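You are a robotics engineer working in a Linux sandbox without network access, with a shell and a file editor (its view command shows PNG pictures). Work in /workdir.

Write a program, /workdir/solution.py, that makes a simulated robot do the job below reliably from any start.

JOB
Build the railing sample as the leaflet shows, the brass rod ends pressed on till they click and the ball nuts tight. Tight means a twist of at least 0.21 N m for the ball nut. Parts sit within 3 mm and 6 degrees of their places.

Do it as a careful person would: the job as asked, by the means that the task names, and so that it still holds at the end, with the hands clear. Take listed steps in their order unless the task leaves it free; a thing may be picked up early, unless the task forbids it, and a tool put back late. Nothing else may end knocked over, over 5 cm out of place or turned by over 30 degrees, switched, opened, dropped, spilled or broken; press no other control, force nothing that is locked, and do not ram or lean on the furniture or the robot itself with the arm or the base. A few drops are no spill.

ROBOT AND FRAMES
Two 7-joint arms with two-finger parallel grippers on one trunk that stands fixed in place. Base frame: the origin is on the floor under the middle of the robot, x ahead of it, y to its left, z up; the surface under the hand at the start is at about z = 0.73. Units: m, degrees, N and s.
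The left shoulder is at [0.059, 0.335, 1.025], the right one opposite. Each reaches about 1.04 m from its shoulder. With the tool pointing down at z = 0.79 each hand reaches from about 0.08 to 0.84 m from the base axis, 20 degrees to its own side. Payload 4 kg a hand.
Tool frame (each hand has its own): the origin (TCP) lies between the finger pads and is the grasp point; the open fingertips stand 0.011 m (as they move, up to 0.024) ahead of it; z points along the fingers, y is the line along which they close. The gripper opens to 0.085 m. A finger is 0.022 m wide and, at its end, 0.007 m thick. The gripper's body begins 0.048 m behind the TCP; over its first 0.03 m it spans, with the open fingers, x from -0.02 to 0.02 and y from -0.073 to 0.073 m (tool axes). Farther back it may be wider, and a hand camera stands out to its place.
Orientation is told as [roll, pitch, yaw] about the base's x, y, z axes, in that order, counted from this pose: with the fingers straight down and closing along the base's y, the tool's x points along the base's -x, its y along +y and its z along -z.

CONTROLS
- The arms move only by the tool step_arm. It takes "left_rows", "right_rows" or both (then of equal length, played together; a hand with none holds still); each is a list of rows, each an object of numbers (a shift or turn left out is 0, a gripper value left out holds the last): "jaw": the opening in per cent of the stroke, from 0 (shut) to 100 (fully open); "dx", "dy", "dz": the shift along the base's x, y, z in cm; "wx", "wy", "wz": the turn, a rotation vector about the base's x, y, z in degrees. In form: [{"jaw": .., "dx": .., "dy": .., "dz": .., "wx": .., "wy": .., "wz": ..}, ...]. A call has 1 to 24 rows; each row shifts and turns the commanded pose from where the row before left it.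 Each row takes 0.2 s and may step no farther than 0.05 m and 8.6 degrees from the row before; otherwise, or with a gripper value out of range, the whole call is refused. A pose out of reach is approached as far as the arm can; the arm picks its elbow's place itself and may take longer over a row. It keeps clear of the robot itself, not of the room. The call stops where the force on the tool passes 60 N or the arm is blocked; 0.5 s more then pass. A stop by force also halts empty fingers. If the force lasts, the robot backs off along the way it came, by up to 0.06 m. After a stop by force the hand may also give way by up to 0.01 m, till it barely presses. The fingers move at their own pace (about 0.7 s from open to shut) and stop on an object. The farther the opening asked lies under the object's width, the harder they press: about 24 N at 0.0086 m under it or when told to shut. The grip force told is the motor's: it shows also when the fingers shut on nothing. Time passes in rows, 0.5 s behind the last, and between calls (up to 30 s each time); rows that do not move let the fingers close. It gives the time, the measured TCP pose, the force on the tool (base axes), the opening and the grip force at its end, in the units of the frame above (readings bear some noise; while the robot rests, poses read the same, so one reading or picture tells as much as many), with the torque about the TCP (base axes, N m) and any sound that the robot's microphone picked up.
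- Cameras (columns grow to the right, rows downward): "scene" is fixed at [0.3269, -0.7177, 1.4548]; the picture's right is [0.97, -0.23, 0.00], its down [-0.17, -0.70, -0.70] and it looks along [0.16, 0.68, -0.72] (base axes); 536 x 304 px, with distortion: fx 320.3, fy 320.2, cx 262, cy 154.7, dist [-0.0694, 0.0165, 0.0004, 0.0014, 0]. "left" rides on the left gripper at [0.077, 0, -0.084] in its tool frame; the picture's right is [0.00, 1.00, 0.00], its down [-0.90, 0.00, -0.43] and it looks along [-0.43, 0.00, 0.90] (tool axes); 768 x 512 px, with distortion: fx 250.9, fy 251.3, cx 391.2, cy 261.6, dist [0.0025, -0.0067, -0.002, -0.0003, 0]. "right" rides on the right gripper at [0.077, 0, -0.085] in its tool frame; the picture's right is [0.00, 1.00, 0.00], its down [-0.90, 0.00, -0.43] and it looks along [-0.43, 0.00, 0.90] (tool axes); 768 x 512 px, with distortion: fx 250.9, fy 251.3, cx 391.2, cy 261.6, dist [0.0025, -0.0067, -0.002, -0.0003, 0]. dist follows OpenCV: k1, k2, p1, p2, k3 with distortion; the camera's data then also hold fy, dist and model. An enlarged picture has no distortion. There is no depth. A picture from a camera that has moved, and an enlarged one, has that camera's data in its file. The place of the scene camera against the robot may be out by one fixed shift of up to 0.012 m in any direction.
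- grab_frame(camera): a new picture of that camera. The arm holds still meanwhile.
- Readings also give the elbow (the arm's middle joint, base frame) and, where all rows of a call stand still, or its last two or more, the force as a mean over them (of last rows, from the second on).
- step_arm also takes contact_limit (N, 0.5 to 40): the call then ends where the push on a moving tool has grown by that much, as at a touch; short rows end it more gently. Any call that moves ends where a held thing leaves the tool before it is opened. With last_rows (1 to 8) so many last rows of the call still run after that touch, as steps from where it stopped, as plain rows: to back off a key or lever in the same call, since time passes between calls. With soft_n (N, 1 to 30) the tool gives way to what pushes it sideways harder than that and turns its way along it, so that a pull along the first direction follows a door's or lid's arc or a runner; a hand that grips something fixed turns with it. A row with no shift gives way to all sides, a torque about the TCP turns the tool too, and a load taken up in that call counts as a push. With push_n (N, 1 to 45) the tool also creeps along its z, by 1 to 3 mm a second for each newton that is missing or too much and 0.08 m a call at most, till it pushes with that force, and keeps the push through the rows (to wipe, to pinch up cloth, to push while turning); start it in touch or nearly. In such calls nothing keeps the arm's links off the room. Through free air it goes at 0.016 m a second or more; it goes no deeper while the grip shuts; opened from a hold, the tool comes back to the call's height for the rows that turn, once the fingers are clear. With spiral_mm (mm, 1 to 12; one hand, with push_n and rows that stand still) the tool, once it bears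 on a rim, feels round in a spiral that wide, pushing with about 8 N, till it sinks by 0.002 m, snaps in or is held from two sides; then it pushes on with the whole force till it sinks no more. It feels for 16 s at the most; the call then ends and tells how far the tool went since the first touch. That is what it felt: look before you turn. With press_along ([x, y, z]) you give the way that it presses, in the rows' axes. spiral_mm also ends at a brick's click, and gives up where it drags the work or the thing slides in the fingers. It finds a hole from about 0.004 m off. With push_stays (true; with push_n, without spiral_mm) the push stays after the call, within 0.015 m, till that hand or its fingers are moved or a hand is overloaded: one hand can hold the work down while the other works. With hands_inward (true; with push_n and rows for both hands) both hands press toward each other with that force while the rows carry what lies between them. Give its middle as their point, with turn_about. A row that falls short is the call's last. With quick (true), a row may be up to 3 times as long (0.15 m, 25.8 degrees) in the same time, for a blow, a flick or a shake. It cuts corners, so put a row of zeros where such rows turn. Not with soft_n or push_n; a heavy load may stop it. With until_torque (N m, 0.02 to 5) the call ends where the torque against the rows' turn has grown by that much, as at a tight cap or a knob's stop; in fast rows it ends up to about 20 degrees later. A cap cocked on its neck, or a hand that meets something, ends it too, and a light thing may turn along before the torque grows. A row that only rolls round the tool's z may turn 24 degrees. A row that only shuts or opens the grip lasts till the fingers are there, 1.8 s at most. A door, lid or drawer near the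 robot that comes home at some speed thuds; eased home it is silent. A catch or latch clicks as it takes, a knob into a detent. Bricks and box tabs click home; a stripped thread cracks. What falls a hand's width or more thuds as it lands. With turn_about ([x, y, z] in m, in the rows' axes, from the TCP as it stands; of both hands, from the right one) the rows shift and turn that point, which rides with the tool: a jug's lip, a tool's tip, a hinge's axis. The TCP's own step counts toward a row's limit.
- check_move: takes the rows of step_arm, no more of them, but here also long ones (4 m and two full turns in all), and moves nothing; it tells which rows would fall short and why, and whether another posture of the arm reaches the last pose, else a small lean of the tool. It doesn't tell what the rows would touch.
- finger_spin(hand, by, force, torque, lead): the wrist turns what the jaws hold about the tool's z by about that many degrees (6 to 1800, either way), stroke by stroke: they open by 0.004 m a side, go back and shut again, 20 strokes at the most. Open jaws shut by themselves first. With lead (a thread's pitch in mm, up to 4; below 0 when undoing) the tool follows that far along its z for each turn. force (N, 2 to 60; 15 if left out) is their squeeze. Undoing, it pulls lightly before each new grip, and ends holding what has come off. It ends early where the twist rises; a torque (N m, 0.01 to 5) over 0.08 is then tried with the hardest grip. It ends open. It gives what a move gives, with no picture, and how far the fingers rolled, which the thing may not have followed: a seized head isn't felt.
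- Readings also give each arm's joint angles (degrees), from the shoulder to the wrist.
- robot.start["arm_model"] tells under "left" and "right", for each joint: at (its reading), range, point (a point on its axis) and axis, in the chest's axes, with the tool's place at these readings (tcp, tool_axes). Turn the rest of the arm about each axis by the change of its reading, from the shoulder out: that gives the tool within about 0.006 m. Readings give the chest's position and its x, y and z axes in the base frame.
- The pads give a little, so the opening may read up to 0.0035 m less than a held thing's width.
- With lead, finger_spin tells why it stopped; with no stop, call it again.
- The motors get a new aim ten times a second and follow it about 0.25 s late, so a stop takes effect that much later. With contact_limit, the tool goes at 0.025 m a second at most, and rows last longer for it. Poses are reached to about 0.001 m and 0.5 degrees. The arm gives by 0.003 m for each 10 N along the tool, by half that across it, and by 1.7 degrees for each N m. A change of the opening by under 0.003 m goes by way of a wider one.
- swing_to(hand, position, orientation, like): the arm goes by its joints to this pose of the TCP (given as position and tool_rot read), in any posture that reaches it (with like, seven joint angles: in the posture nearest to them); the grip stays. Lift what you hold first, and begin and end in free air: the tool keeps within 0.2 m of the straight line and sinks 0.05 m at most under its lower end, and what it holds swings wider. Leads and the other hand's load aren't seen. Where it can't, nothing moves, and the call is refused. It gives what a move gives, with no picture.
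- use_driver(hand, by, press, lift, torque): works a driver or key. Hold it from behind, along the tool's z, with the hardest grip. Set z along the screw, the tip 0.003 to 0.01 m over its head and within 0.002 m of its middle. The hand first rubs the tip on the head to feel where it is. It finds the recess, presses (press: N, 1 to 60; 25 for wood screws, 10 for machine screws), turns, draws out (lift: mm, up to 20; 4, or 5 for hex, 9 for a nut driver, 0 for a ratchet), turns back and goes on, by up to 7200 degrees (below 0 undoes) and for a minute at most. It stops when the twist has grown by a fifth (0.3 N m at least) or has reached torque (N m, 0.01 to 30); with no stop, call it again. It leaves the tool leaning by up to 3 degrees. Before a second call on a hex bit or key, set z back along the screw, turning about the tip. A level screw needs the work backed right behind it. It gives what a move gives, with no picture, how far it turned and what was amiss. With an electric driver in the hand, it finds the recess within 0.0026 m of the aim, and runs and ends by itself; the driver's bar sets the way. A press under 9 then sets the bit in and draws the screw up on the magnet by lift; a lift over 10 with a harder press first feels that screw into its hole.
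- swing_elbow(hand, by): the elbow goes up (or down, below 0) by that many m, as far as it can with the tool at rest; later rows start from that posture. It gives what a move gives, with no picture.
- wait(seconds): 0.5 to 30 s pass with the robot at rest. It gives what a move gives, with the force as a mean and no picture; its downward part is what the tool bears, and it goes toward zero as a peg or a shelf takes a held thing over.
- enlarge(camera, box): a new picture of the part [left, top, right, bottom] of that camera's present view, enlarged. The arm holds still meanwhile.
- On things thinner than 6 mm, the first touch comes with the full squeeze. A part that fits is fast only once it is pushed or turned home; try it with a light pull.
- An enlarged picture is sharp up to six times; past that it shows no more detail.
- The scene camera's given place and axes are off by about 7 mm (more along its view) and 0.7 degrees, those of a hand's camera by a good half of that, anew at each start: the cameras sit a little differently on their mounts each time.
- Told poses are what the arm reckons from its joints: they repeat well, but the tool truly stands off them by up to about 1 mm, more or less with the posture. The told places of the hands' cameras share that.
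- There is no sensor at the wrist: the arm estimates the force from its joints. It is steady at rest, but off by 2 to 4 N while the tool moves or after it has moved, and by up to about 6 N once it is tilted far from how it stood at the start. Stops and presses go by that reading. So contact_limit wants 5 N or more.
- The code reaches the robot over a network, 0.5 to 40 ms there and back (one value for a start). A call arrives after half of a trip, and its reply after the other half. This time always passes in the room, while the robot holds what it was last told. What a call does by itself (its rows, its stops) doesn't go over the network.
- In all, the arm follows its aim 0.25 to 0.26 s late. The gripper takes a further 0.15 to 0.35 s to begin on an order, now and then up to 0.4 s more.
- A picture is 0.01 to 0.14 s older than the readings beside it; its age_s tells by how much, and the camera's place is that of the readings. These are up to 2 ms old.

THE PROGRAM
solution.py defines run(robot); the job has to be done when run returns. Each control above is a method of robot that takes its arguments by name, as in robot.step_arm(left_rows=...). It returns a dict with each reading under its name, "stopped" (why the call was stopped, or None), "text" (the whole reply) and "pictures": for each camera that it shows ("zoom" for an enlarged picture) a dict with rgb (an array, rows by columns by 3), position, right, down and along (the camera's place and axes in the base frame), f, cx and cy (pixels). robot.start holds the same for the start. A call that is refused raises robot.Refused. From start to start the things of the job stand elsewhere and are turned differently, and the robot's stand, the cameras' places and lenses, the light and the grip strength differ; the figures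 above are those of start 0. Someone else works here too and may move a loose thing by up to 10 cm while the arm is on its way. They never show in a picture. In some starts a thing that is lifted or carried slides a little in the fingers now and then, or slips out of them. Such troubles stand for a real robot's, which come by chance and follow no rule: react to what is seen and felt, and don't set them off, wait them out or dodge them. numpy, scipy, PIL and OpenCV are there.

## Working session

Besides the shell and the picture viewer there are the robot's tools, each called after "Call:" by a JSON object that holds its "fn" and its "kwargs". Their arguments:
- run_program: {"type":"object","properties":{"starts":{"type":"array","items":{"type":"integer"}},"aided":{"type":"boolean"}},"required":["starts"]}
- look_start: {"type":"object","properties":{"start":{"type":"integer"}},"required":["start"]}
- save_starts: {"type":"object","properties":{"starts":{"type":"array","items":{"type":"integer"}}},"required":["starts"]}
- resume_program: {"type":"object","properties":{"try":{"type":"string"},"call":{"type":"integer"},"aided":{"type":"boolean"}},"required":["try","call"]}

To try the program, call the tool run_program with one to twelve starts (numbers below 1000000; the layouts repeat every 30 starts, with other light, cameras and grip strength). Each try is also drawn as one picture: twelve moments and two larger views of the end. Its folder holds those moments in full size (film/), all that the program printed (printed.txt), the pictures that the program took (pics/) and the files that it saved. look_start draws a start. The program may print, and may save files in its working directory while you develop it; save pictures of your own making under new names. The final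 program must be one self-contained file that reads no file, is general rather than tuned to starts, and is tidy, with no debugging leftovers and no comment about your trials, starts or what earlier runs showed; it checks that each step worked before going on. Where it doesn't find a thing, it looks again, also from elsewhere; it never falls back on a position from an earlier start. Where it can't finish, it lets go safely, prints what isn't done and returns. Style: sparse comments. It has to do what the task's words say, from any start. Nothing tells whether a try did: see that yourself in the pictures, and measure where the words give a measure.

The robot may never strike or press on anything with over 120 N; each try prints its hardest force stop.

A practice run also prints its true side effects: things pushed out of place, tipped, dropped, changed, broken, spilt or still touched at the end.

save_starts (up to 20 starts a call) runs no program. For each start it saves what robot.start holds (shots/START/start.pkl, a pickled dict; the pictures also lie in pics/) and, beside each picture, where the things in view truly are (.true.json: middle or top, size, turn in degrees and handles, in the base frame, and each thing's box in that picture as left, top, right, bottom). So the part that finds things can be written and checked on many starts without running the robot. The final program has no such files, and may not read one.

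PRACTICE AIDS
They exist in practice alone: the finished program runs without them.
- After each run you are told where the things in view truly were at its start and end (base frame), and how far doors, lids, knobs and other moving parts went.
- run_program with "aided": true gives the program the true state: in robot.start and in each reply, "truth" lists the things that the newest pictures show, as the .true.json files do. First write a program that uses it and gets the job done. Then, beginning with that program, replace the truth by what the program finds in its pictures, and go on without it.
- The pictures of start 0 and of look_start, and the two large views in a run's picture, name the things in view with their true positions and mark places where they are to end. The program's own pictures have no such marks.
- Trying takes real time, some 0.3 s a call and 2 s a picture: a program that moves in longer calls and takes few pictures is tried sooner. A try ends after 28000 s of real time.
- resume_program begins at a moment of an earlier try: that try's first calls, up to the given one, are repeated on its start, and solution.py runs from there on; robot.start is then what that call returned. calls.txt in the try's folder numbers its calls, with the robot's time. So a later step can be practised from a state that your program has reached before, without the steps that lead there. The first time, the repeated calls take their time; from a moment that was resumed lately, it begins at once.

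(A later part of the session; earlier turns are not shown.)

```bash
cd /workdir; cat dev/k_job.py
```

```text
# Grips in the part's frame: the tool's lean, and where the fingertips lie (mm). The spare ones only serve to set a part down anew.
GRIPS = {'post': [(0, 0, 134), (45, 0, 95), (65, 5, 105)], 'cover': [(40, 2.4, 7.9)], 'rod': [(110, 7.5, 17), (110, 3, 15.5)],
         'end': [(30, 5.5, 6.5), (45, 2, 8.5)], 'neck': [(0, 0, 1), (15, 2.6, 3.8), (30, 5.5, 6.5), (45, 4, 8.5)],
         'rail': [(0, 0, 2), (20, 0, 6)], 'washer': [(0, 0, 0.2), (20, 7, 3.8)], 'nut': [(0, 0, 14)]}
SPARE_GRIPS = {'post': [(30, 5, 125), (-62, -5, 105), (62, 5, 70)], 'end': [(0, 0, 2)], 'nut': [(25, 4.5, 15.5), (45, 6.5, 18.6)],
               'cover': [(0, 0, 1), (20, 0, 5), (-90, -8, 6), (90, 8, 6), (-140, -2.4, 6.1), (135, 2.4, 5.7)],
               'washer': [(35, 7, 6.5), (-90, -7, 3), (90, 7, 3), (-140, -7, 1.5), (135, 7.5, 0.6)]}
# Tilts at which a part may be set down, the best first; a flat one falls on its foot from a slant.
TILTS = {kind: [tilt for tilt, _ in RESTS[kind]] for kind in PARTS} | dict.fromkeys(('cover', 'washer', 'rail'), [0, 30, 55, 72, 90])
PERIODS = {'post': 180, 'cover': 90, 'rail': 180}
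ENTRIES = {'post': 0.038, 'cover': POST_TOP, 'rod': ROD_LENGTH, 'end': 0.009}
PUSH = pose([-0.0146, 0, -0.0237], aim(0, 110))
ROD_STOP = 0.028
NUT_TURN, NUT_TRAVEL, TIGHT = 2190, 0.0076, 0.21
Grip = namedtuple('Grip', 'cost T width gap lift proper')
Plan = namedtuple('Plan', 'cost arm thing grip options')


def grips(kind, spare=False):
    """The grips that are made for a kind, each with a wide and a narrow gap beside the part."""
    for rank, (lean, x, z) in enumerate(SPARE_GRIPS.get(kind, []) * spare + GRIPS[kind]):
        T = pose([x * MM, 0, z * MM], aim(0, lean)) @ pose(-fingertip(WIDTHS[kind]) * Z)
        for yaw, (cost, gap) in product({'post': (0, 90), 'rail': (90,)}.get(kind, (0,)), ((0, 0.016), (5, 0.009))):
            cost += rank * (1 if kind == 'post' else 3)
            yield Grip(cost, pose(R=turn(Z, yaw)) @ T, WIDTHS[kind], gap, (6 if spare else 2) * MM, True)


def makeshifts(thing):
    """Grips from above on a part however it lies: square to a long one, across any side of a small one."""
    heading = np.degrees(np.arctan2(*np.linalg.svd(thing.cloud[:, :2] - thing.middle[:2], full_matrices=False)[2][0, ::-1]))
    yaws = heading + np.arange(0, 360, 180 if thing.shape.radius > 0.05 else 15)
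    for yaw, lean, share, depth in product(yaws, (0, 20, -20), (0.5, 0.35, 0.65, 0.2, 0.8), (0.9, 0.75, 0.58)):
        cloud = thing.cloud @ aim(yaw)
        x = cloud[:, 0].min() + share * np.ptp(cloud[:, 0])
        band = cloud[np.abs(cloud[:, 0] - x) < 0.011]
        low, (_, width, height) = band.min(axis=0), np.ptp(band, axis=0)
        if width < 0.066:
            tips = pose(aim(yaw) @ [x, low[1] + width / 2, low[2] + min(depth * height, 0.028)], aim(yaw, lean))
            cost = width / MM / 2 + abs(lean) / 4 + 30 * abs(share - 0.5) + 15 * (1 - depth)
            yield Grip(cost, inv(thing.T) @ tips @ pose(-fingertip(width) * Z), width, 0.012, MM, False)


def alike(kind, T):
    """The poses in which a part lies just the same."""
    if kind not in PERIODS:
        T = T @ pose(R=turn(Z, np.degrees(np.arctan2(-T[2, 1], -T[2, 0]))))
    faces = [T, T @ about(SHAPES[kind].middle, turn(Y, 180))] if kind in ('neck', 'rail') else [T]
    return [face @ pose(R=turn(Z, angle)) for face in faces for angle in range(0, 360, PERIODS.get(kind, 30 if abs(T[2, 2]) > 0.7 else 15))]


def nearest(kind, T, reference):
    """The like pose that is turned least from the reference."""
    T = max(alike(kind, T), key=lambda U: np.trace(U[:3, :3].T @ reference[:3, :3]))
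    if kind in PERIODS:
        return T
    R = T[:3, :3].T @ reference[:3, :3]
    return T @ pose(R=turn(Z, np.degrees(np.arctan2(R[1, 0] - R[0, 1], R[0, 0] + R[1, 1]))))


def strain(arm, poses):
    """How awkward it is for the arm to work through these poses; infinite if it can't."""
    T = poses[0]
    ease = arm.ease(poses[[0, -1]]).min() if T[2, 2] < -0.35 and abs(T[2, 1]) < 0.72 else 0
    return max(15 - ease, 0) + 25 * abs(T[2, 1]) if ease > 3 else np.inf


def easiest(options):
    """The least strain among (strain, option) pairs, and the options that come near it."""
    least = min((cost for cost, _ in options), default=np.inf)
    return least, [option for cost, option in options if cost < least + 4]


def regrip(view, tool, thing):
    """The pose of a held part in the tool's frame, as a picture shows it; it can only sink and swivel between the pads."""
    shape, T, pads, hinge = thing.shape, tool @ thing.grip, tool @ pose(0.012 * Z), tool[:3, 1]
    steady = fit([view], shape, T, pads, (0.5, 0.3, 0.5, 0.1, 0.4, 0.1), (1.6, 1.2, 0.9, 0.6))
    angles = [0] if thing.kind == 'end' else np.arange(-9, 9.1, 0.3 if shape.radius > 0.05 else 1)
    aside = unit(np.cross(hinge, Z))
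    shifts = (grid((5, 0.4), (1.3, 0.4)) + [3.5, 0]) @ [np.cross(hinge, aside), aside] * MM
    slid = seek([view], shape, [about(pads[:3, 3], turn(hinge, angle)) @ T for angle in angles], shifts, 0.4 * MM)
    slid = fit([view], shape, slid, pads, (0.5, 0.3, 0.5, 0.1, 1, 0.1), (1.2, 0.9, 0.6))
    return inv(tool) @ (slid if support([view], shape, slid) > support([view], shape, steady) + 0.1 else steady)


class Job(Bench):
    def __init__(self, robot):
        super().__init__(robot)
        self.slack = set()

    def picks(self, arm, thing, grip):
        """Clear ways to take this grip, each as the hover, the tool's pose below it and the part's pose."""
        racks = [other for other in self.fixtures if other.kind == 'rack' and thing.kind == 'rod']
        obstacles, top, options = self.cloud(*racks, *[thing] * grip.proper), thing.cloud[:, 2].max(), []
        hand, shut = hand_shape(round((grip.width + grip.gap) / MM)), hand_shape(round(grip.width / MM))
        local = np.vstack([hand.cloud, hand.vertices, shut.vertices])
        for T in alike(thing.kind, thing.T) if grip.proper else [thing.T]:
            points = apply(T @ grip.T, local)
            rise = max((self.ground.height(points) + np.where(local[:, 2] > -0.015, 0.3 * MM, 6 * MM) - points[:, 2]).max(), 0)
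            height = max(top - points[:, 2].min() + 0.025, 0.05)
            poses = np.array([shifted(T @ grip.T, (rise + z) * Z) for z in np.linspace(height, 0, 5)])
            cost = strain(arm, poses) if rise <= grip.lift else np.inf
            if cost < np.inf and (room := hand.clearance(poses, obstacles, 0.008)) > (2.5 if grip.proper else 1) * MM:
                options.append((cost + (rise + 0.008 - room) / MM, (poses[0], poses[-1], T)))
        return easiest(options)

    def placings(self, arm, thing, grip, targets, way, entry):
        """Clear ways to bring the part to one of the targets in this grip, each as the hover and the tool's last pose."""
        hand, obstacles, options = hand_shape(round(grip.width / MM) + 16), self.cloud(thing), []
        short = ROD_STOP if thing.kind == 'rod' and entry else 0.0
        sinking, gap = (0, 2.5 * MM) if grip.proper else (0.012, MM)
        for D in [T @ grip.T for target in targets for T in alike(thing.kind, target)]:
            if D[2, 2] < 0:
                poses = np.array([shifted(D, -way * d) for d in np.linspace(entry + 0.025, max(short, 0.007), 6)])
                sunk = max(MAT - 2 * MM - apply(D, hand.vertices)[:, 2].min(), 0)
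                cost = strain(arm, poses) + 3 * sunk / MM if sunk <= sinking else np.inf
                if cost < np.inf and hand.clearance(poses, obstacles, 0.004) > gap:
                    options.append((cost, (poses[0], shifted(D, -way * short))))
        return easiest(options)

    def ways_to_place(self, arm, course):
        """The like for the part in the hand, as it sits there."""
        return self.placings(arm, arm.held, Grip(0, inv(arm.held.grip), arm.held.width, 0, 0, False), *course)[1]

    def approach(self, kind, index):
        """A part's place, the way along which it goes there, and how far before it the part is still free."""
        target = self.place(kind, index)
        free = ENTRIES[kind] if kind in ('post', 'rod', 'end') else STUD_TOP - STACK[kind]
        return [target], target[:3, 2] * (1 if kind == 'rod' else -1), free

    def aside(self, thing, arms, tilt):
        """The like for setting a part down where these arms can reach it; one that must lie is turned to suit the last of them."""
        kind, spins = thing.kind, (0, 90) if thing.kind == 'post' and tilt else (0,)
        yaws = np.arange(0, 360 if tilt else PERIODS.get(kind, 1), 45) + np.random.uniform(0, 45)
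        poses = [T for yaw in yaws for T in self.free_spots(arms, thing, turn(Z, yaw) @ turn(Y, tilt))]
        if tilt > 75:
            poses = [T for T in poses if any(self.picks(arms[-1], Thing(kind, T), grip)[1] for grip in grips(kind, True))] or poses
        return [T @ pose(R=turn(Z, spin)) for T in poses for spin in spins], -Z, 0.0

    def plan(self, arm, thing, course, choices):
        """The least awkward of these grips in which the arm can both pick the part up and take it on its course."""
        best = Plan(np.inf, arm, thing, None, None)
        for grip in sorted(choices, key=lambda grip: grip.cost):
            if best.cost > grip.cost + 2:
                cost, options = self.picks(arm, thing, grip)
                cost += grip.cost
                if cost < best.cost:
                    cost += self.placings(arm, thing, grip, *course)[0]
                    best = min(best, Plan(cost, arm, thing, grip, options), key=lambda plan: plan.cost)
        return best if best.options else None

    def pick(self, plan, views):
        _, arm, thing, grip, options = plan
        kind = thing.kind
        arm.open(grip.width + grip.gap)
        hover, G, T = options[arm.travel([option[:2] for option in options], self.obstacles(arm))]
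        view = arm.photo(thing.box(0.015)).among(self.others(thing))
        views, thing.failures = views[-3:] + [view], thing.failures + 1
        seen = weigh(views, kind, T, 0 if thing.plain else 2, close=True)
        actual = nearest(kind, seen.T, T)
        if np.trace(actual[:3, :3].T @ T[:3, :3]) < 2.97 or np.linalg.norm(seen.middle - thing.middle) > 0.004:
            actual = T
        there = view.agreement(thing.shape, actual, grid((1.5, 0.5), (1.5, 0.5), None) * MM)[0].max() > DOUBTFUL + 0.05
        if not there and thing.failures % 3 or kind == 'post' and drilled(views, actual) is not actual:
            thing.plain = False
            raise Setback(f'the {kind} does not lie as it seemed to')
        G, thing.T = actual @ inv(T) @ G, actual
        arm.settle(shifted(G, min(hover[2, 3] - G[2, 3] - 0.02, 0.05) * Z), 0.6 * MM)
        if not self.advance(arm, G, -Z, 1.5 * MM, 0.0):
            self.unseen = np.vstack([self.unseen, apply(arm.T, [[0, y * (arm.read('opening') / 2 + 0.004), 0.022] for y in (1, -1)])])
            raise Setback(f'the fingers met something beside the {kind}')
        arm.open(0)
        thing.width = grip.width if grip.proper else float(arm.read('opening'))
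        if not arm.holds(thing.width):
            thing.plain = False
            raise Setback(f'the fingers missed the {kind}')
        off = inv(thing.T @ grip.T) @ arm.T
        thing.grip = inv(grip.T @ pose(off[:3, 3] * [1, 0, 1], turn(Y, np.degrees(rotvec(off[:3, :3])[1]))))
        if kind == 'washer' and abs(thing.T[2, 3] - RAISED) < 2 * MM:
            self.fixtures.append(Thing('block', shifted(thing.T, -0.012 * Z)))
        self.loose.remove(thing)
        arm.held, thing.failures = thing, 0
        arm.shift(0.025 * Z, step=0.01)

    def advance(self, arm, T, way, within, beyond=2 * MM, limit=8):
        """Feels along a way till the tool is at this pose; tells whether it got there."""
        gap = (T[:3, 3] - arm.T[:3, 3]) @ way
        for _ in range(4):
            arm.shift(way * (gap + beyond), step=0.004, contact_limit=limit)
            before, gap = gap, (T[:3, 3] - arm.T[:3, 3]) @ way
            if gap < within or before - gap < 1.5 * MM:
                break
        return gap < within

    def carry(self, arm, targets, way, entry):
        """Takes the held part to just before one of the targets; gives the part's pose there."""
        thing, options = arm.held, self.ways_to_place(arm, (targets, way, entry))
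        if not options:
            raise Setback(f'the {thing.kind} cannot be placed in this grip')
        hover, _ = options[arm.travel(options, self.obstacles(arm))]
        return shifted(hover @ thing.grip, way * (entry + 0.025))

    def aim_at(self, arm, target, way, distance):
        """Looks how the part sits in the fingers and lines it up this far before the target; gives the tool's last pose."""
        thing = arm.held
        thing.T = arm.T @ thing.grip
        thing.grip = regrip(arm.photo(thing.box(0.012)).among(self.things), arm.T, thing)
        D = nearest(thing.kind, target, arm.T @ thing.grip) @ inv(thing.grip)
        if arm.miss(shifted(D, -way * (distance + 0.02))) > 0.004:
            arm.line(shifted(D, -way * (distance + 0.02)), step=0.01)
        arm.settle(shifted(D, -way * distance))
        return D

    def release(self, arm):
        thing, arm.held = arm.held, None
        thing.T = arm.T @ thing.grip
        arm.open(thing.width + 0.016)
        return thing

    def withdraw(self, arm):
        arm.shift(-0.03 * arm.T[:3, 2], step=0.015)

    def set_down(self, arm, course):
        D = self.aim_at(arm, self.carry(arm, *course), -Z, 0.012)
        self.advance(arm, D, -Z, 0.5 * MM, 3 * MM, 6)
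        thing = self.release(arm)
        thing.T = D @ thing.grip
        thing.plain = abs(thing.T[2, 2] - np.cos(np.radians(TILTS[thing.kind][0]))) < 0.05
        self.loose.append(thing)
        arm.shift(0.04 * Z, step=0.015)

    def restage(self, thing, taker):
        """Stands a part that rests oddly or is hard to get at on a clear spot, or at least lays it there."""
        for source in (lambda: grips(thing.kind, True), lambda: makeshifts(thing)):
            for tilt, arm in product(TILTS[thing.kind], self.nearest_arms(thing.middle)):
                course = self.aside(thing, (arm, taker), tilt)
                if self.plan(arm, thing, course, source()):
                    views = self.inspect(arm, thing)
                    if plan := self.plan(arm, thing, course, source()):
                        self.pick(plan, views)
                        return self.set_down(arm, course)
        thing.plain, thing.failures = False, thing.failures + 2 * (thing.score < SURE)
        raise Setback(f'there is no way to grip the {thing.kind}')

    def candidates(self, kind):
        """The loose parts of a kind, the surest first; one that has come to lie on the plate goes before all."""
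        for thing in [thing for thing in self.loose if thing.failures > 4]:
            self.dismiss(thing)
        if kind in self.missed or not any(thing.kind == kind for thing in self.loose):
            self.hunt(kind)
        parts = sorted((thing for thing in self.loose if thing.kind == kind), key=lambda part: part.failures - part.score - part.plain)
        if not parts:
            raise Setback(f'no {kind} was found')
        return [part for part in parts if inside(self.plate, part.cloud).max() > -3 * MM] or parts

    def fetch(self, kind, index):
        """Picks up a part of this kind in a grip that suits its place; gives the arm."""
        parts, course = self.candidates(kind), self.approach(kind, index)
        first = parts[0]
        able = {'rod': [self.left], 'end': [self.right]}.get(kind) or self.nearest_arms(first.middle)
        for _ in range(5):
            if not first.plain:
                self.inspect(self.nearest_arms(first.middle)[0], first)
            plans = [plan for part in parts for arm in able if part.plain and (plan := self.plan(arm, part, course, grips(kind)))]
            if not plans:
                self.restage(first, min(able, key=lambda arm: min(self.placings(arm, first, grip, *course)[0] for grip in grips(kind))))
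                continue
            _, arm, thing, *_ = min(plans, key=lambda plan: plan.cost + 2 * (plan.arm is not self.gauged) - 5 * plan.thing.score)
            if self.gauged is not arm:
                self.gauge(arm)
            views, course = self.inspect(arm, thing), self.approach(kind, index)
            if thing.plain and (plan := self.plan(arm, thing, course, grips(kind))):
                self.pick(plan, views)
                return arm
        raise Setback(f'the {kind} cannot be gripped as it lies')

    def enter(self, arm, D, way):
        """Feels on to this pose and tells whether the part went in; a nut must also sink with its first turn."""
        kind = arm.held.kind
        if not self.advance(arm, D, way, 6 * MM if kind == 'rod' else 2 * MM):
            return False
        if kind == 'nut':
            angle = arm.span(1)
            arm.roll(angle, NUT_TRAVEL * angle / NUT_TURN)
            if arm.T[2, 3] - D[2, 3] + NUT_TRAVEL * angle / NUT_TURN > 1.6 * MM:
                arm.roll(-angle, -NUT_TRAVEL * angle / NUT_TURN)
                return False
        return True

    def seat(self, arm, kind, index):
        """Slides the held part onto its spigot, post or stud, or into its holes."""
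        targets, way, free = self.approach(kind, index)
        target = self.carry(arm, targets, way, free)
        if kind == 'nut':
            arm.wind_back()
        short = {'rod': ROD_STOP, 'nut': NUT_TRAVEL}.get(kind, 0.0)
        for offset in (0, np.cross(way, np.random.normal(0, MM, 3))):
            D = shifted(self.aim_at(arm, shifted(target, offset), way, free + 0.004), -way * short)
            if kind == 'cover':
                self.advance(arm, shifted(D, -way * (POST_TOP + 0.004)), way, MM, 0.0)
            if self.enter(arm, D, way):
                return
            if kind != 'rod':
                arm.play([REST] * 2, push_n=8, spiral_mm=3, press_along=way.tolist())
                if self.enter(arm, D, way):
                    return
            arm.shift(way * ((D[:3, 3] - arm.T[:3, 3]) @ way + short - free - 0.024), step=0.01)
        raise Setback(f'the {kind} would not go home')

    def push_rod(self, index):
        """Brings the shut left fingers against a rod's head; tells whether that lies at its post."""
        rod = self.place('rod', index)
        self.left.open(0)
        self.left.settle(shifted(rod @ PUSH, rod[:3, 2] * min((self.left.T[:3, 3] - apply(rod, PUSH[:3, 3])) @ rod[:3, 2], -0.01)), 0.6 * MM)
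        return self.advance(self.left, rod @ PUSH, rod[:3, 2], 2 * MM, 3 * MM)

    def squeeze(self, way, distance):
        step = dict(zip(('dx', 'dy', 'dz'), (100 * distance * way).tolist()))
        self.link.call('step_arm', right_rows=[step, REST, REST], left_rows=[{key: -value for key, value in step.items()}, REST, REST])

    def click(self, index):
        """Presses the held end onto its pin while the left hand backs the rod."""
        left, right = self.arms
        targets, way, free = self.approach('end', index)
        target = self.carry(right, targets, way, free)
        backing = self.place('rod', index) @ PUSH
        self.parked.discard(left)
        left.travel([[shifted(backing, 0.04 * way), backing]], self.obstacles(left))
        self.push_rod(index)
        backed, self.link.heard = left.T[:3, 3], ''
        for _ in range(2):
            D = self.aim_at(right, target, way, free + 0.004)

            def gap():
                return (D[:3, 3] - right.T[:3, 3] + left.T[:3, 3] - backed) @ way

            right.shift(way * (free + 0.004), step=0.002, contact_limit=7)
            if gap() > 0.005:
                right.play([REST] * 2, push_n=6, spiral_mm=3, press_along=way.tolist())
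            steps = 1
            while 'snap' not in self.link.heard and steps < 8 and gap() < 0.005:
                self.squeeze(way, MM)
                steps += 1
            self.squeeze(way, MM)
            self.squeeze(way, -steps * MM)
            if 'snap' in self.link.heard:
                self.built['end', index] = self.release(right)
                self.withdraw(right)
                left.shift(0.04 * way)
                return
            right.shift(-way * 0.028, step=0.01)
            self.push_rod(index)
        raise Setback('the end would not click')

    def twist(self, arm):
        """The mean torque against short turns of the tool."""
        torques = []
        for _ in range(7):
            arm.play([{'wz': -6.0}] + [REST] * 3)
            torques.append(arm.read('wrist_torque')[2])
        return np.mean(torques[1:])

    def regrasp(self, arm):
        arm.open(0.05)
        arm.wind_back()
        arm.open(0)
        if not arm.holds(WIDTHS['nut']):
            raise Setback('the nut came off its stud')

    def screw(self, arm):
        """Runs the nut down and turns on till the fingers slip on it; tells whether it is tight."""
        turned = 270
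        for extra in (200, 500, 1200, 2200):
            while turned < NUT_TURN + extra:
                self.regrasp(arm)
                angle = max(min(arm.span(1), NUT_TURN + extra - turned), 20)
                arm.roll(angle, NUT_TRAVEL * (min(turned + angle, NUT_TURN) - min(turned, NUT_TURN)) / NUT_TURN)
                turned += angle
            if arm.span(1) < 60:
                self.regrasp(arm)
                arm.roll(60)
            gripped = self.twist(arm)
            arm.open(0.05)
            arm.roll(-60)
            arm.roll(18)
            if gripped - self.twist(arm) >= TIGHT:
                return True
        return False

    def mount(self, kind, index):
        arm = self.fetch(kind, index)
        if kind == 'end':
            return self.click(index)
        self.seat(arm, kind, index)
        thing = self.built[kind, index] = arm.held
        thing.T, arm.held = self.place(kind, index), None
        if kind == 'nut':
            self.slack.add(index)
            if self.screw(arm):
                self.slack.remove(index)
        else:
            arm.open(thing.width + 0.016)
        if kind != 'rod':
            return self.withdraw(arm)
        for _ in range(3):
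            arm.shift(-0.04 * thing.T[:3, 2])
            if self.push_rod(index):
                break
        arm.shift(-0.04 * thing.T[:3, 2])

    def spotted(self, thing):
        """Whether a picture from one side or the other shows the part in its place."""
        arm = self.active
        if self.shown(self.gauge(arm), thing) > DOUBTFUL:
            return True
        behind = np.cos(coordinates(arm.T)[5]) > 0
        return self.shown(self.gauge(arm, (150, 180, 210) if behind else (330, 0, 30)), thing) > DOUBTFUL

    def trace(self, kind, index):
        """A part that was lost close to its place may have fallen into it, or a nut onto its stud."""
        thing = Thing(kind, shifted(self.place(kind, index), NUT_TRAVEL * Z * (kind == 'nut')))
        if kind in self.missed and np.linalg.norm((self.missed[kind] - thing.middle)[:2]) < 0.07 and self.spotted(thing):
            del self.missed[kind]
            if kind == 'nut':
                self.loose.append(thing)
            else:
                self.built[kind, index] = thing

    def let_go(self, arm):
        """Sets the held part down on a clear spot, or failing that wherever it first bears."""
        self.use(arm)
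        for tilt in TILTS[arm.held.kind]:
            course = self.aside(arm.held, [arm], tilt)
            if self.ways_to_place(arm, course):
                with suppress(Setback):
                    return self.set_down(arm, course)
                break
        if arm.held and arm.holds(arm.held.width):
            with suppress(Setback):
                arm.shift([0, 0, TABLE - arm.T[2, 3]], step=0.004, contact_limit=6)
        if arm.held:
            self.lose(self.release(arm))
            arm.shift(0.04 * Z, step=0.015)

    def recover(self):
        """Empties the hands and takes them clear."""
        self.link.call('wait', seconds=1)
        self.gauged = None
        for arm in sorted(set(self.arms) - self.parked, key=lambda arm: bool(arm.held)):
            if arm.held and not arm.holds(arm.held.width):
                self.lose(arm.held)
                arm.held = None
            if arm.held:
                self.let_go(arm)
            else:
                arm.open(min(arm.read('opening') + 0.016, 0.085))
                if arm.clearance(arm.T[None], self.cloud()) < 0.015:
                    self.withdraw(arm)

    def install(self, kind, index):
        self.phantoms = []
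        for attempt in range(12):
            try:
                if attempt:
                    self.recover()
                    if (kind, index) not in self.built and kind != 'rod':
                        self.trace(kind, index)
                if (kind, index) not in self.built:
                    self.mount(kind, index)
                if self.spotted(self.built[kind, index]):
                    return
                self.lose(self.built.pop((kind, index)))
                print(f'{kind} {index + 1}: it does not show in its place')
            except Setback as setback:
                print(f'{kind} {index + 1}: {setback}')
        raise Setback(f'{kind} {index + 1} could not be fitted')

    def build(self):
        self.explore()
        for _ in range(3):
            for post in [thing for thing in self.loose if thing.kind == 'post' and thing.score < SURE]:
                with suppress(Setback):
                    self.inspect(self.nearest_arms(post.middle)[0], post)
            if 'post' not in self.lacking():
                break
            self.hunt('post')
        self.unseen = np.empty((0, 3))
        for kind, count in PARTS.items():
            for index in range(count):
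                self.install(kind, index)


def run(robot):
    job = Job(robot)
    try:
        job.build()
    except Setback as setback:
        print(setback)
        with suppress(Setback):
            job.recover()
    for arm in job.arms:
        with suppress(Setback):
            job.park(arm)
    undone = [f'{kind} {index + 1}' for kind, count in PARTS.items() for index in range(count) if (kind, index) not in job.built]
    undone += [f'nut {index + 1} tight' for index in job.slack]
    print('not done: ' + ', '.join(undone) if undone else 'the sample is built')
```

```bash
cd /workdir; cat dev/k_arm.py dev/k_parts.py; cat dev/tail.py dev/mk.sh dev/pm.sh
```

```text
def fingertip(width):
    """How far the fingertips stand ahead of the TCP at this opening."""
    return np.sqrt(0.057 ** 2 - (width / 2 - 0.0063) ** 2) - 0.033


@lru_cache(maxsize=None)
def hand_shape(opening):
    w, tip = opening / 2, fingertip(opening * MM) / MM

    def finger(half, *profile):
        return [np.array([[x, s * y, z] for x in (half, -half) for y, z in profile]) for s in (1, -1)]

    def box(x0, x1, hy, z0, z1):
        return np.vstack([rect((x1 - x0) / 2, hy, z, (x0 + x1) / 2) for z in (z0, z1)])

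    return Shape(bodies=finger(11, (w, tip), (w + 7, tip), (w + 13.5, tip - 6), (w + 13.5, tip - 38), (w, tip - 38)) +
                 finger(18, (w + 2, tip - 38), (w + 14, tip - 30), (w + 30, tip - 46), (62 + w / 4, -65), (45, -100), (13, -100), (13, -55)) +
                 [box(-20, 20, 38, -48, -100), box(-52, -28, 15, -83, -120), box(64, 98, 13, -84, -117), box(30, 80, 45, -117, -170),
                  np.vstack([ring(r, z, 12) for r, z in ((33, -80), (39, -100), (48, -150), (48, -355))])])


def coordinates(T):
    """Position, tilt vector and yaw of a tool pose."""
    tilt = unit(np.cross(-Z, T[:3, 2])) * np.arccos(np.clip(-T[2, 2], -1, 1))
    flat = Rotation.from_rotvec(-tilt).as_matrix() @ T[:3, :3] @ DOWN
    return np.r_[T[:3, 3], tilt[:2], np.arctan2(flat[1, 0], flat[0, 0])]


def polyline(corners):
    """Tool poses one row apart through these coordinates."""
    c = [corners[0][None]]
    for a, b in zip(corners, corners[1:]):
        steps = max(np.linalg.norm(b[:3] - a[:3]) / 0.04, np.linalg.norm(b[3:] - a[3:]) / np.radians(7.1))
        if steps > 1e-4:
            c.append(np.linspace(a, b, int(np.ceil(steps)) + 1)[1:])
    c = np.vstack(c)
    T = np.tile(np.eye(4), (len(c), 1, 1))
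    T[:, :3, 3] = c[:, :3]
    T[:, :3, :3] = (Rotation.from_rotvec(c[:, 3:] * [1, 1, 0]) * Rotation.from_rotvec(c[:, 3:] * [0, 0, 1])).as_matrix() @ DOWN
    return T


def row(A, B, share=1.0):
    step = np.r_[100 * (B[:3, 3] - A[:3, 3]), np.degrees(rotvec(B[:3, :3] @ A[:3, :3].T))] * share
    return dict(zip(('dx', 'dy', 'dz', 'wx', 'wy', 'wz'), step.round(5).tolist()))


REST = {'dx': 0.0}
SWIVELS = np.radians([25, 10, 40, 55, 70])
SIGHT = turn(Y, -13) @ Z


class Setback(Exception):
    pass


class Link:
    """The robot's controls and its newest readings."""

    def __init__(self, robot):
        self.robot, self.reading, self.heard = robot, robot.start, ''

    def call(self, control, **arguments):
        try:
            reply = getattr(self.robot, control)(**arguments)
        except self.robot.Refused as refusal:
            raise Setback(f'{control} was refused: {refusal}')
        if 'left_position' in reply:
            self.reading = reply
        self.heard += ''.join(line for line in reply['text'].splitlines() if line.startswith('heard'))
        return reply


class Arm:
    def __init__(self, link, side):
        self.link, self.side = link, side
        self.chain = Chain(link.robot.start, side)
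        self.first = View(link.robot.start['pictures'][side])
        self.camera = inv(self.T) @ self.first.told
        self.mount = np.eye(4)
        self.held = None

    def read(self, name):
        return np.array(self.link.reading[f'{self.side}_{name}'])

    @property
    def T(self):
        return pose(self.read('position'), Rotation.from_euler('xyz', self.read('tool_rot'), degrees=True).as_matrix() @ DOWN)

    @property
    def opening(self):
        return round(float(self.read('opening')) / MM)

    @property
    def hand(self):
        return hand_shape(self.opening)

    def play(self, rows, **guards):
        for first in range(0, len(rows), 24):
            before = self.T
            reply = self.link.call('step_arm', **{f'{self.side}_rows': rows[first:first + 24]}, **guards)
            if self.held and not self.holds(self.held.width):
                back = (before - self.T)[:3, 3]
                self.held.T = shifted(self.T @ self.held.grip, back * 0.05 / max(np.linalg.norm(back), 0.05))
                raise Setback(f'the {self.held.kind} slipped out')
            if reply['stopped']:
                break
        return reply

    def holds(self, width):
        return max(width - 5 * MM, 2 * MM) < self.read('opening') < width + 5 * MM

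    def line(self, T, step=0.04, rest=0, **guards):
        """Goes straight to a pose."""
        here = self.T
        count = max(np.linalg.norm(T[:3, 3] - here[:3, 3]) / step, np.linalg.norm(rotvec(T[:3, :3] @ here[:3, :3].T)) / np.radians(8))
        count = int(count) + 1
        return self.play([row(here, T, 1 / count)] * count + [REST] * rest, **guards)

    def shift(self, d, **options):
        return self.line(shifted(self.T, d), **options)

    def miss(self, T):
        here = self.T
        return max(np.linalg.norm(T[:3, 3] - here[:3, 3]), 0.1 * np.linalg.norm(rotvec(T[:3, :3] @ here[:3, :3].T)))

    def settle(self, T, within=0.3 * MM):
        for _ in range(3):
            if self.miss(T) < within:
                return
            if self.line(T, rest=1)['stopped']:
                break
        if self.miss(T) > within + 2 * MM:
            raise Setback('the hand did not reach its place')

    def open(self, width):
        self.play([{'jaw': float(np.clip(width / 0.085 * 100, 0, 100))}, REST])

    def span(self, sense):
        """How many degrees the tool can still roll about its axis in this sense."""
        path = np.array([self.T @ pose(R=turn(Z, sense * angle)) for angle in range(5, 400, 5)])
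        room = self.chain.room(self.chain.follow(np.radians(self.read('joint angles'))[None], path[None]))[0]
        return 5 * int(np.argmax(np.r_[room, -90] < min(room[0] - 1, 8)))

    def roll(self, degrees, sink=0.0):
        count = int(abs(degrees) / 23) + 1
        return self.play([{'wz': -degrees / count, 'dz': -100 * sink / count}] * count)

    def wind_back(self):
        """Rolls the tool back as far as it goes, and raises the elbow if that leaves only a short stroke."""
        for _ in range(4):
            self.roll(-self.span(-1))
            if self.span(1) > 240:
                return
            self.link.call('swing_elbow', hand=self.side, by=0.03)

    def ease(self, poses):
        """The joints' room at each pose, for the best elbow swivel."""
        return self.chain.room(self.chain.inverse(np.asarray(poses), SWIVELS, np.ones(len(SWIVELS)))).max(axis=1)

    def clearance(self, poses, points):
        """How near the hand and its load come to the points or to the mat."""
        bodies = [(self.hand, poses)] + ([(self.held.shape, poses @ self.held.grip)] if self.held else [])
        return min(min(shape.clearance(Ts, points), (Ts[:, 2, :3] @ shape.vertices.T + Ts[:, 2, 3:]).min(initial=2) - MAT)
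                   for shape, Ts in bodies)

    def home(self, yaw=0.0):
        return np.r_[self.chain.shoulder[:2] + [0.33, 0.08 * self.chain.outward], 1.14, 0, 0, yaw]

    def ways(self, start, last):
        """Corners of plain paths between two sets of coordinates; a load may stay low till it is near its goal."""
        span = np.linalg.norm(last[:2] - start[:2])
        lifts = start[2] + np.array([0.012, 0.025, 0.045] if self.held else [0.025])
        for height in np.unique(np.maximum([0, *lifts, 0.86, 0.93, 1.0, 1.07, 1.15], min(start[2], last[2]))):
            a, b = (np.r_[c[:2], max(c[2], height), c[3:]] for c in (start, last))
            upright = (a + b) / 2 * [1, 1, 1, 0, 0, 1]
            for via in ([], [upright], [np.r_[self.home()[:2], upright[2:]]]):
                yield [start, a, *via, b, last]
            for short, turned in product((0.08, 0.14, 0.22), (a, b)) if self.held and b[2] > a[2] + 0.025 else ():
                foot = b[:2] + (a - b)[:2] * short / max(span, short)
                yield [start, a, np.r_[foot, a[2], turned[3:]], np.r_[foot, b[2:]], b, last]

    @staticmethod
    def detours(start, last, count):
        """Corners of paths that wander at random."""
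        for _ in range(count):
            a, b = (c + np.eye(6)[2] * np.random.choice([0, 0.03, 0.08, 0.2]) for c in (start, last))
            vias = np.linspace(a, b, 4)[1:3] + np.random.normal(0, [0.1, 0.1, 0.07, 0.3, 0.3, 0.7], (2, 6))
            yield [start, a, *vias, b, last]

    def route(self, q, here, goals, points, wander=False):
        """The best clear path that the joints can follow to one of the goals, each a pose and those that follow it."""
        start, options = coordinates(here), []
        for index, (first, *others) in enumerate(goals):
            end = coordinates(first)
            tail = [coordinates(T) for T in others]
            for c in tail:
                c[5] = end[5] + (c[5] - end[5] + np.pi) % (2 * np.pi) - np.pi
            spin = (end[5] - start[5]) % (2 * np.pi)
            for yaw in (spin, spin - 2 * np.pi):
                last, *rest = [c + np.eye(6)[5] * (start[5] + yaw - end[5]) for c in [end] + tail]
                beyond = polyline([last] + rest)[1:]
                for corners in self.detours(start, last, 250 // len(goals) + 1) if wander else self.ways(start, last):
                    path = polyline(corners)
                    aloft = np.linalg.norm(np.diff(path[:, :2, 3], axis=0), axis=1) @ (path[1:, 2, 3] - min(start[2], last[2]) + 0.03)
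                    options.append((index, len(path), len(path) + 400 * aloft * bool(self.held), np.vstack([path, beyond])))
        longest = max(len(path) for *_, path in options)
        padded = np.array([path[np.minimum(np.arange(longest), len(path) - 1)] for *_, path in options])
        room = self.chain.room(self.chain.follow(np.tile(q, (len(options), 1)), padded))
        least = (room - np.minimum(room[:, :1] - 5, 0)).min(axis=1)
        costs = np.array([option[2] for option in options]) + np.maximum(20 - room[:, -1], 0) + np.maximum(12 - least, 0)
        for k in np.argsort(costs):
            index, count, _, path = options[k]
            if least[k] > 1 and self.passes(path[:count], points):
                return index, path[:count]
        return None

    def find_way(self, goals, points):
        q = np.radians(self.read('joint angles'))
        return self.route(q, self.T, goals, points) or self.route(q, self.T, goals, points, True)

    def passes(self, path, points):
        """Whether a path keeps its distance; straight above its ends it may be as close as these are."""
        free = np.ones(len(path), bool)
        for end in path[[0, -1]]:
            above = (np.abs(path - end)[:, :2] < 1e-3).all(axis=(1, 2))
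            if self.clearance(path[above], points) < min(self.clearance(end[None], points) - 2 * MM, 0.008):
                return False
            free &= ~above
        return self.clearance(path[free], points) > 0.014

    def follow(self, path):
        """Follows a path, at half speed with a load."""
        parts = 2 if self.held else 1
        return self.play([row(A, B, 1 / parts) for A, B in zip(path, path[1:]) for _ in range(parts)] + [REST] * 2)

    def travel(self, goals, points):
        """Goes to the first pose of one of the goals and tells which."""
        index, path = self.find_way(goals, points) or self.unwind(goals, points)
        if len(path) > 1:
            if self.follow(path)['stopped'] or self.miss(path[-1]) > 0.015:
                raise Setback(f'the {self.side} arm was held up on its way')
        return index

    def unwind(self, goals, points):
        """Swings high up into a fresh posture from which a goal can be reached."""
        for goal in goals:
            T = polyline([self.home(coordinates(goal[0])[5])])
            for q in self.chain.inverse(T, SWIVELS, np.ones(len(SWIVELS)))[0]:
                if self.chain.room(q) > 5 and self.route(q, T[0], [goal], points):
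                    self.rise(points)
                    self.link.call('swing_to', hand=self.side, position=T[0, :3, 3].tolist(), like=np.degrees(q).tolist(),
                                   orientation=Rotation.from_matrix(T[0, :3, :3] @ DOWN).as_euler('xyz', degrees=True).tolist())
                    if found := self.find_way(goals, points):
                        return found
        raise Setback(f'the {self.side} arm finds no way')

    def rise(self, points):
        yaw = coordinates(self.T)[5]
        goals = [polyline([self.home(yaw + change)]) for change in (0, 1, -1)]
        found = self.find_way(goals, points)
        if found is None:
            self.shift([0, 0, max(1.14 - self.T[2, 3], 0)])
        elif len(found[1]) > 1:
            self.follow(found[1])

    def photo(self, points):
        """An enlarged picture of these points from where the hand is."""
        size = self.first.size
        uv = np.clip(self.first.pixels(apply(inv(self.T @ self.camera), points)), 0, size)
        half = size * np.clip((np.ptp(uv, axis=0) / size).max(), 1 / 6, 1) / 2
        middle = np.clip((uv.min(axis=0) + uv.max(axis=0)) / 2, half, size - half)
        box = np.r_[middle - half, middle + half].round().astype(int).tolist()
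        picture = self.link.call('enlarge', camera=self.side, box=box)['pictures']['zoom']
        return View(picture, self.mount, [(hand_shape(self.opening + 2), self.T)])

    def viewpoints(self, point, distance, yaws, lean):
        """Tool poses that show the point clear of the fingers, as upright as the reach allows."""
        inward = unit((self.chain.shoulder - point) * [1, 1, 0])
        for slant in (0, 12, -12, 24, 36):
            turns = [turn(np.cross(Z, inward), slant) @ aim(yaw, lean) for yaw in yaws]
            poses = np.array([pose(point - R @ (distance * SIGHT + self.camera[:3, 3]), R) for R in turns])
            easy = self.ease(poses) > 12
            if easy.any():
                return poses[easy]
        return []


def rounded(half, radius, z):
    corner = ring(radius, z, 16)[:5] + [half - radius, half - radius, 0]
    return np.vstack([corner @ turn(Z, angle).T for angle in (0, 90, 180, 270)])


def bore(z, radius, x):
    return loop(ring(radius, 0, 24)[:, [2, 0, 1]] + [x, 0, z])


TABLE, MAT, RAISED, PLATE = 0.730, 0.742, 0.750, 0.754
SPAN, HOLES, POST_TOP, STUD_TOP = 0.080, (0.055, 0.088, 0.121), 0.150, 0.202
ROD_LENGTH = 0.1995
WIDTHS = {'post': 0.030, 'cover': 0.052, 'rod': 0.010, 'end': 0.020, 'neck': 0.0255, 'rail': 0.040, 'washer': 0.036, 'nut': 0.034}
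CROSS_HOLES = np.vstack([bore(z / MM, 5.4, x) for z in HOLES for x in (14.8, -14.8)])

SHAPES = {
    'plate': Shape(blocks=[prism(rect(36.8, 128.9, -1), rect(36.8, 128.9, 0))] +
                          [prism(rect(12.6, 12.6, 0, 0, y), rect(12.6, 12.6, 36, 0, y), rect(10.1, 10.1, 38.2, 0, y))
                           for y in (80, -80)],
                   marks=[loop(rect(8, 30, 1, -25))]),
    'mat': Shape(bodies=[np.vstack([rect(199.5, 429.7, z) for z in (-1, 0)])]),
    'leaflet': Shape(bodies=[[(x, y, z) for x, z in ((0, 0), (144, 260), (170, 0)) for y in (211, -211)]]),
    'rack': Shape(bodies=[np.vstack([rect(85, 5, z, 0, y) for z in (0, 12)]) for y in (65, -65)]),
    'block': Shape(bodies=[np.vstack([rect(11.8, 11.8, z) for z in (0, 12)])]),
    'post': Shape(bodies=[lathe((3.7, 150), (3.7, 201.2), (3, 202))],
                  blocks=[prism(rect(14.8, 14.8, 0), rect(14.8, 14.8, 150))], marks=[CROSS_HOLES]),
    'cover': Shape(bodies=[np.vstack([rounded(26, 3.4, 0), rounded(26, 3.4, 8.9), rounded(24.6, 2.4, 10.3)]),
                           np.vstack([rounded(21.5, 3.2, 10.3), rounded(21.5, 3.2, 13), rounded(20.5, 2.2, 14)])],
                   marks=[loop(rect(15.5, 15.5, z)) for z in (0, 14, 14)]),
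    'rod': Shape(bodies=[lathe((8.8, 0), (8.8, -2.7), (6.8, -4.5), (2.5, -5.4)), lathe((4.95, 0), (4.95, 189.2), (3.7, 190)),
                         lathe((3, 190), (3, 198.7), (2.3, 199.5))]),
    'end': Shape(bodies=[lathe((8.2, 0), (9.85, 1.5), (9.85, 15.2), (9.3, 17.3), (8.1, 19.1), (6.3, 20.4), (3.5, 21.2))]),
    'neck': Shape(bodies=[lathe((11.8, 0), (12.55, 1.9), (12.9, 3.2), (12.9, 10.8), (12.55, 12.1), (11.8, 14))],
                  marks=[loop(ring(radius, z)) for radius in (5.35, 11.8) for z in (0, 14)]),
    'rail': Shape(blocks=[prism(rect(19.9, 124.7, 0), rect(19.9, 124.7, 19.7))],
                  marks=[loop(ring(5.3, z) + [0, y, 0]) for y in (80, -80) for z in (0, 19.7)]),
    'washer': Shape(bodies=[lathe((18.05, 0), (18.05, 5.6), (17, 6.8), (13.5, 8.8))],
                    marks=[loop(ring(5.4, 8.8)), loop(ring(13.5, 8.8)), loop(ring(5.4, 0))]),
    'nut': Shape(bodies=[lathe(*[(17 * np.sin(a), 25.1 + 17 * np.cos(a)) for a in np.linspace(0.05, 2.6, 14)]),
                         lathe((10.6, 0), (10.6, 9))]),
}
SLOTS = [pose([x, 0.1, 0.017], turn(X, 90)) for x in (-0.06, 0, 0.06)]
SHAPES['full rack'] = Shape(bodies=[body / MM for body in SHAPES['rack'].bodies] +
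                                   [apply(slot, body) / MM for slot in SLOTS for body in SHAPES['rod'].bodies])
BORES = copy(SHAPES['post'])
BORES.bodies, BORES.marks = [], CROSS_HOLES * MM
PAD_EDGE = [(6.05 + 4.8 * np.cos(a), 5.9 + 4.8 * np.sin(a)) for a in np.linspace(0, np.pi / 2, 6)] + [(10.85, -26.7)]
OPEN_PADS = Shape(bodies=[[(0.4 + side * x, finger * y, z) for x, z in PAD_EDGE for side in (1, -1) for y in (42.5, 49.15)]
                          for finger in (1, -1)])


def grid(*spans):
    """All points of a lattice; each span is (half width, step) or None."""
    axes = [np.arange(-(span[0] // span[1]), span[0] // span[1] + 1) * span[1] if span else [0.0] for span in spans]
    return np.array(np.meshgrid(*axes, indexing='ij')).reshape(len(spans), -1).T


# ---- development tail ----
import pickle as _pk, time as _tm, traceback as _tb, builtins as _bi
_LOG, _PH, _ST = [], [], {}
_f = open('log.txt', 'w')
_NAME = {'post': 'square post', 'rail': 'handrail', 'rod': 'cross rod', 'cover': 'square cover', 'washer': 'stepped washer', 'nut': 'ball nut', 'neck': 'brass neck', 'end': 'brass rod end'}
np.set_printoptions(precision=1, suppress=True, linewidth=200)
def _say(*a):
    J = _ST.get('job')
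    _bi.print(f"{J.link.reading['t']:6.0f} c{_ST.get('calls', 0)} p{len(_PH)}" if J else '', *a, file=_f, flush=True)
def print(*a):
    _bi.print(*a); _say('PRINT', *a)
def _err(kind, T):
    same = [u for u in _ST.get('truth', []) if u['name'] == _NAME.get(kind)]
    if not same: return ''
    c = apply(T, SHAPES[kind].middle); u = min(same, key=lambda u: np.linalg.norm(c - u['centre']))
    return f"err {(c - u['centre']) / MM} tilt {np.degrees(np.arccos(np.clip(T[2, 2], -1, 1))):.0f}/{u['tilt']}"
def _snap(J): return [(t.kind, t.T.copy()) for t in J.things]
def _wrap(owner, name, after):
    old = getattr(owner, name) if not isinstance(owner, dict) else owner[name]
    def new(*a, **k):
        pre = after(None, *a, **k) if after.__code__.co_varnames[0] == 'both' else None
        r = old(*a, **k)
        after((pre, r) if after.__code__.co_varnames[0] == 'both' else r, *a, **k)
        return r
    owner.__setitem__(name, new) if isinstance(owner, dict) else setattr(owner, name, new)
def _call(r, link, control, **k):
    _ST['calls'] = _ST.get('calls', 0) + 1
    if r.get('truth'): _ST['truth'] = r['truth']
    extra = [l[:170] for l in r['text'].split('\n') if l.startswith(('heard', 'stopped')) and 'changed by as much' not in l or 'first touch' in l]
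    if extra: _say('  reply', extra)
_wrap(Link, 'call', _call)
def _photo(v, arm, points):
    v.n = len(_PH); _PH.append(dict(side=arm.side, T=arm.T, op=float(arm.read('opening')), mount=arm.mount, told=v.told, f=v.f, centre=v.centre, truth=_ST.get('truth'), things=_snap(_ST['job']), call=_ST['calls']))
_wrap(Arm, 'photo', _photo)
def _weigh(r, views, kind, T, slant=0, close=False):
    if close and not _ST.get('study'):
        _say('  weigh', kind, [v.n for v in views], f'{r.score:.2f} moved', (r.middle - apply(T, r.shape.middle)) / MM, _err(kind, r.T))
        _LOG.append(('weigh', [v.n for v in views], kind, T, slant, r.T, r.score))
_wrap(globals(), 'weigh', _weigh)
def _study(both, views, thing, mat):
    _ST['study'] = both is None
    if both and both[1]:
        r = both[1]; _say('  study', thing.kind, [v.n for v in views], f'{r.score:.2f}', r.plain, _err(r.kind, r.T)); _LOG.append(('study', [v.n for v in views], thing.kind, thing.T, mat.plate.T, r.T, r.score))
_wrap(globals(), 'study', _study)
def _regrip(r, view, tool, thing):
    d = r @ inv(thing.grip); c = thing.shape.middle
    _say('  regrip', thing.kind, view.n, 'shift', (apply(r, c) - apply(thing.grip, c)) / MM, 'turn', np.degrees(rotvec(d[:3, :3])), f'sup {support([view], thing.shape, tool @ thing.grip):.2f}>{support([view], thing.shape, tool @ r):.2f}', _err(thing.kind, tool @ r))
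    _LOG.append(('regrip', [view.n], thing.kind, thing.grip, tool, r))
_wrap(globals(), 'regrip', _regrip)
def _gauge(both, J, arm, *a):
    if both is None: return J.plate.T.copy()
    old, v = both
    _say('  gauge', arm.side, v.n, 'moved', (J.plate.T - old)[:2, 3] / MM, f'yaw {np.degrees(J.plate.T[1, 0]):.2f} sup {support([v.among(J.others(J.plate))], J.plate.shape, J.plate.T):.2f}',
         *[f"top {(apply(t.T, [0, 0, .15]) - apply(J.place(*k), [0, 0, .15]))[:2] / MM}" for k, t in J.built.items() if k[0] == 'post'])
    _LOG.append(('gauge', [v.n], old, J.plate.T))
_wrap(Bench, 'gauge', _gauge)
_wrap(Bench, 'shown', lambda r, J, view, thing: _say('  shown', thing.kind, view.n, f'{r:.2f}', _err(thing.kind, thing.T)))
_wrap(Job, 'advance', lambda r, J, arm, T, way, *a, **k: _say('  advance', r, f'gap {(T[:3, 3] - arm.T[:3, 3]) @ way / MM:.1f} off', (arm.T - T)[:3, 3] / MM, 'F', arm.read('wrist_force'), 'stop' * bool(J.link.reading['stopped'])))
_wrap(Job, 'twist', lambda r, J, arm: _say(f'  twist {r:.2f}'))
_wrap(Job, 'squeeze', lambda r, J, way, d: _say(f'  squeeze {d / MM:.0f} gap {(J.left.T - J.right.T)[1, 3] / MM:.1f}', J.left.read('wrist_force')[1], J.right.read('wrist_force')[1]))
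_wrap(Job, 'plan', lambda r, J, arm, thing, course, choices: _say('  plan', arm.side, thing.kind, f'aside {np.degrees(np.arccos(np.clip(course[0][0][2, 2], -1, 1))):.0f}' if course[0] and not course[2] else '', thing.middle / MM, r and (round(r.cost), round(float(np.degrees(np.arccos(np.clip(-r.grip.T[2, 2], -1, 1))))), len(r.options), round((r.grip.width + r.grip.gap) / MM), r.grip.proper)))
_wrap(Bench, 'hunt', lambda r, J, kind: _say('  hunt', kind, [(t.kind, round(t.score, 2), _err(t.kind, t.T)) for t in J.loose if t.kind == kind]))
_wrap(Bench, 'tune', lambda r, J, arm, plate: _say('  tune', arm.side, arm.mount[:3, 3] / MM, r[0] is not None and r[0][:3, 3] / MM, bool(r[1])))
_wrap(Bench, 'explore', lambda r, J: _say('  found', ' '.join(f'{t.kind}{t.score:.2f}' + '~' * (not t.plain) for t in J.loose), 'lacking', J.lacking()))
_wrap(Arm, 'unwind', lambda r, arm, *a: _say('  UNWIND', arm.side))
def _install(both, J, kind, index):
    if both is None:
        _say('INSTALL', kind, index, f'cpu {_tm.process_time():.0f}')
        if (kind, index) == _UNTIL: raise KeyboardInterrupt
    else: _pk.dump(dict(log=_LOG, photos=_PH, mat=J.mat.T), open('log.pkl', 'wb'))
_wrap(Job, 'install', _install)
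_wrap(Job, '__init__', lambda r, J, robot: _ST.update(job=J))
_run = run
def run(robot):
    try: _run(robot)
    except KeyboardInterrupt: pass
    except Exception: _say(_tb.format_exc()); _bi.print(_tb.format_exc()[-600:])
    _say(f'END cpu {_tm.process_time():.0f}'); _pk.dump(dict(log=_LOG, photos=_PH, mat=_ST['job'].mat.T), open('log.pkl', 'wb'))
cd /workdir/dev
cat k_kin.py k_vis.py k_parts.py k_find.py k_arm.py k_bench.py k_job.py > clean.py
if [ "$1" = clean ]; then cp clean.py ../solution.py; else (cat clean.py; echo "_UNTIL = $1"; cat tail.py) > ../solution.py; fi
python -m pyflakes clean.py 2>/dev/null || python -c "compile(open('clean.py').read(),'x','exec')"; wc -l clean.py
export OMP_NUM_THREADS=1 OPENBLAS_NUM_THREADS=1
cd /workdir/dev; echo $@ | tr ' ' '\n' | timeout 570 xargs -P2 -I{} sh -c 'python mock.py {} > /tmp/m{}.txt 2>&1'
for s in $@; do grep -v "sample is built" /tmp/m$s.txt | awk '!seen[$0]++' | cut -c1-260; done
```

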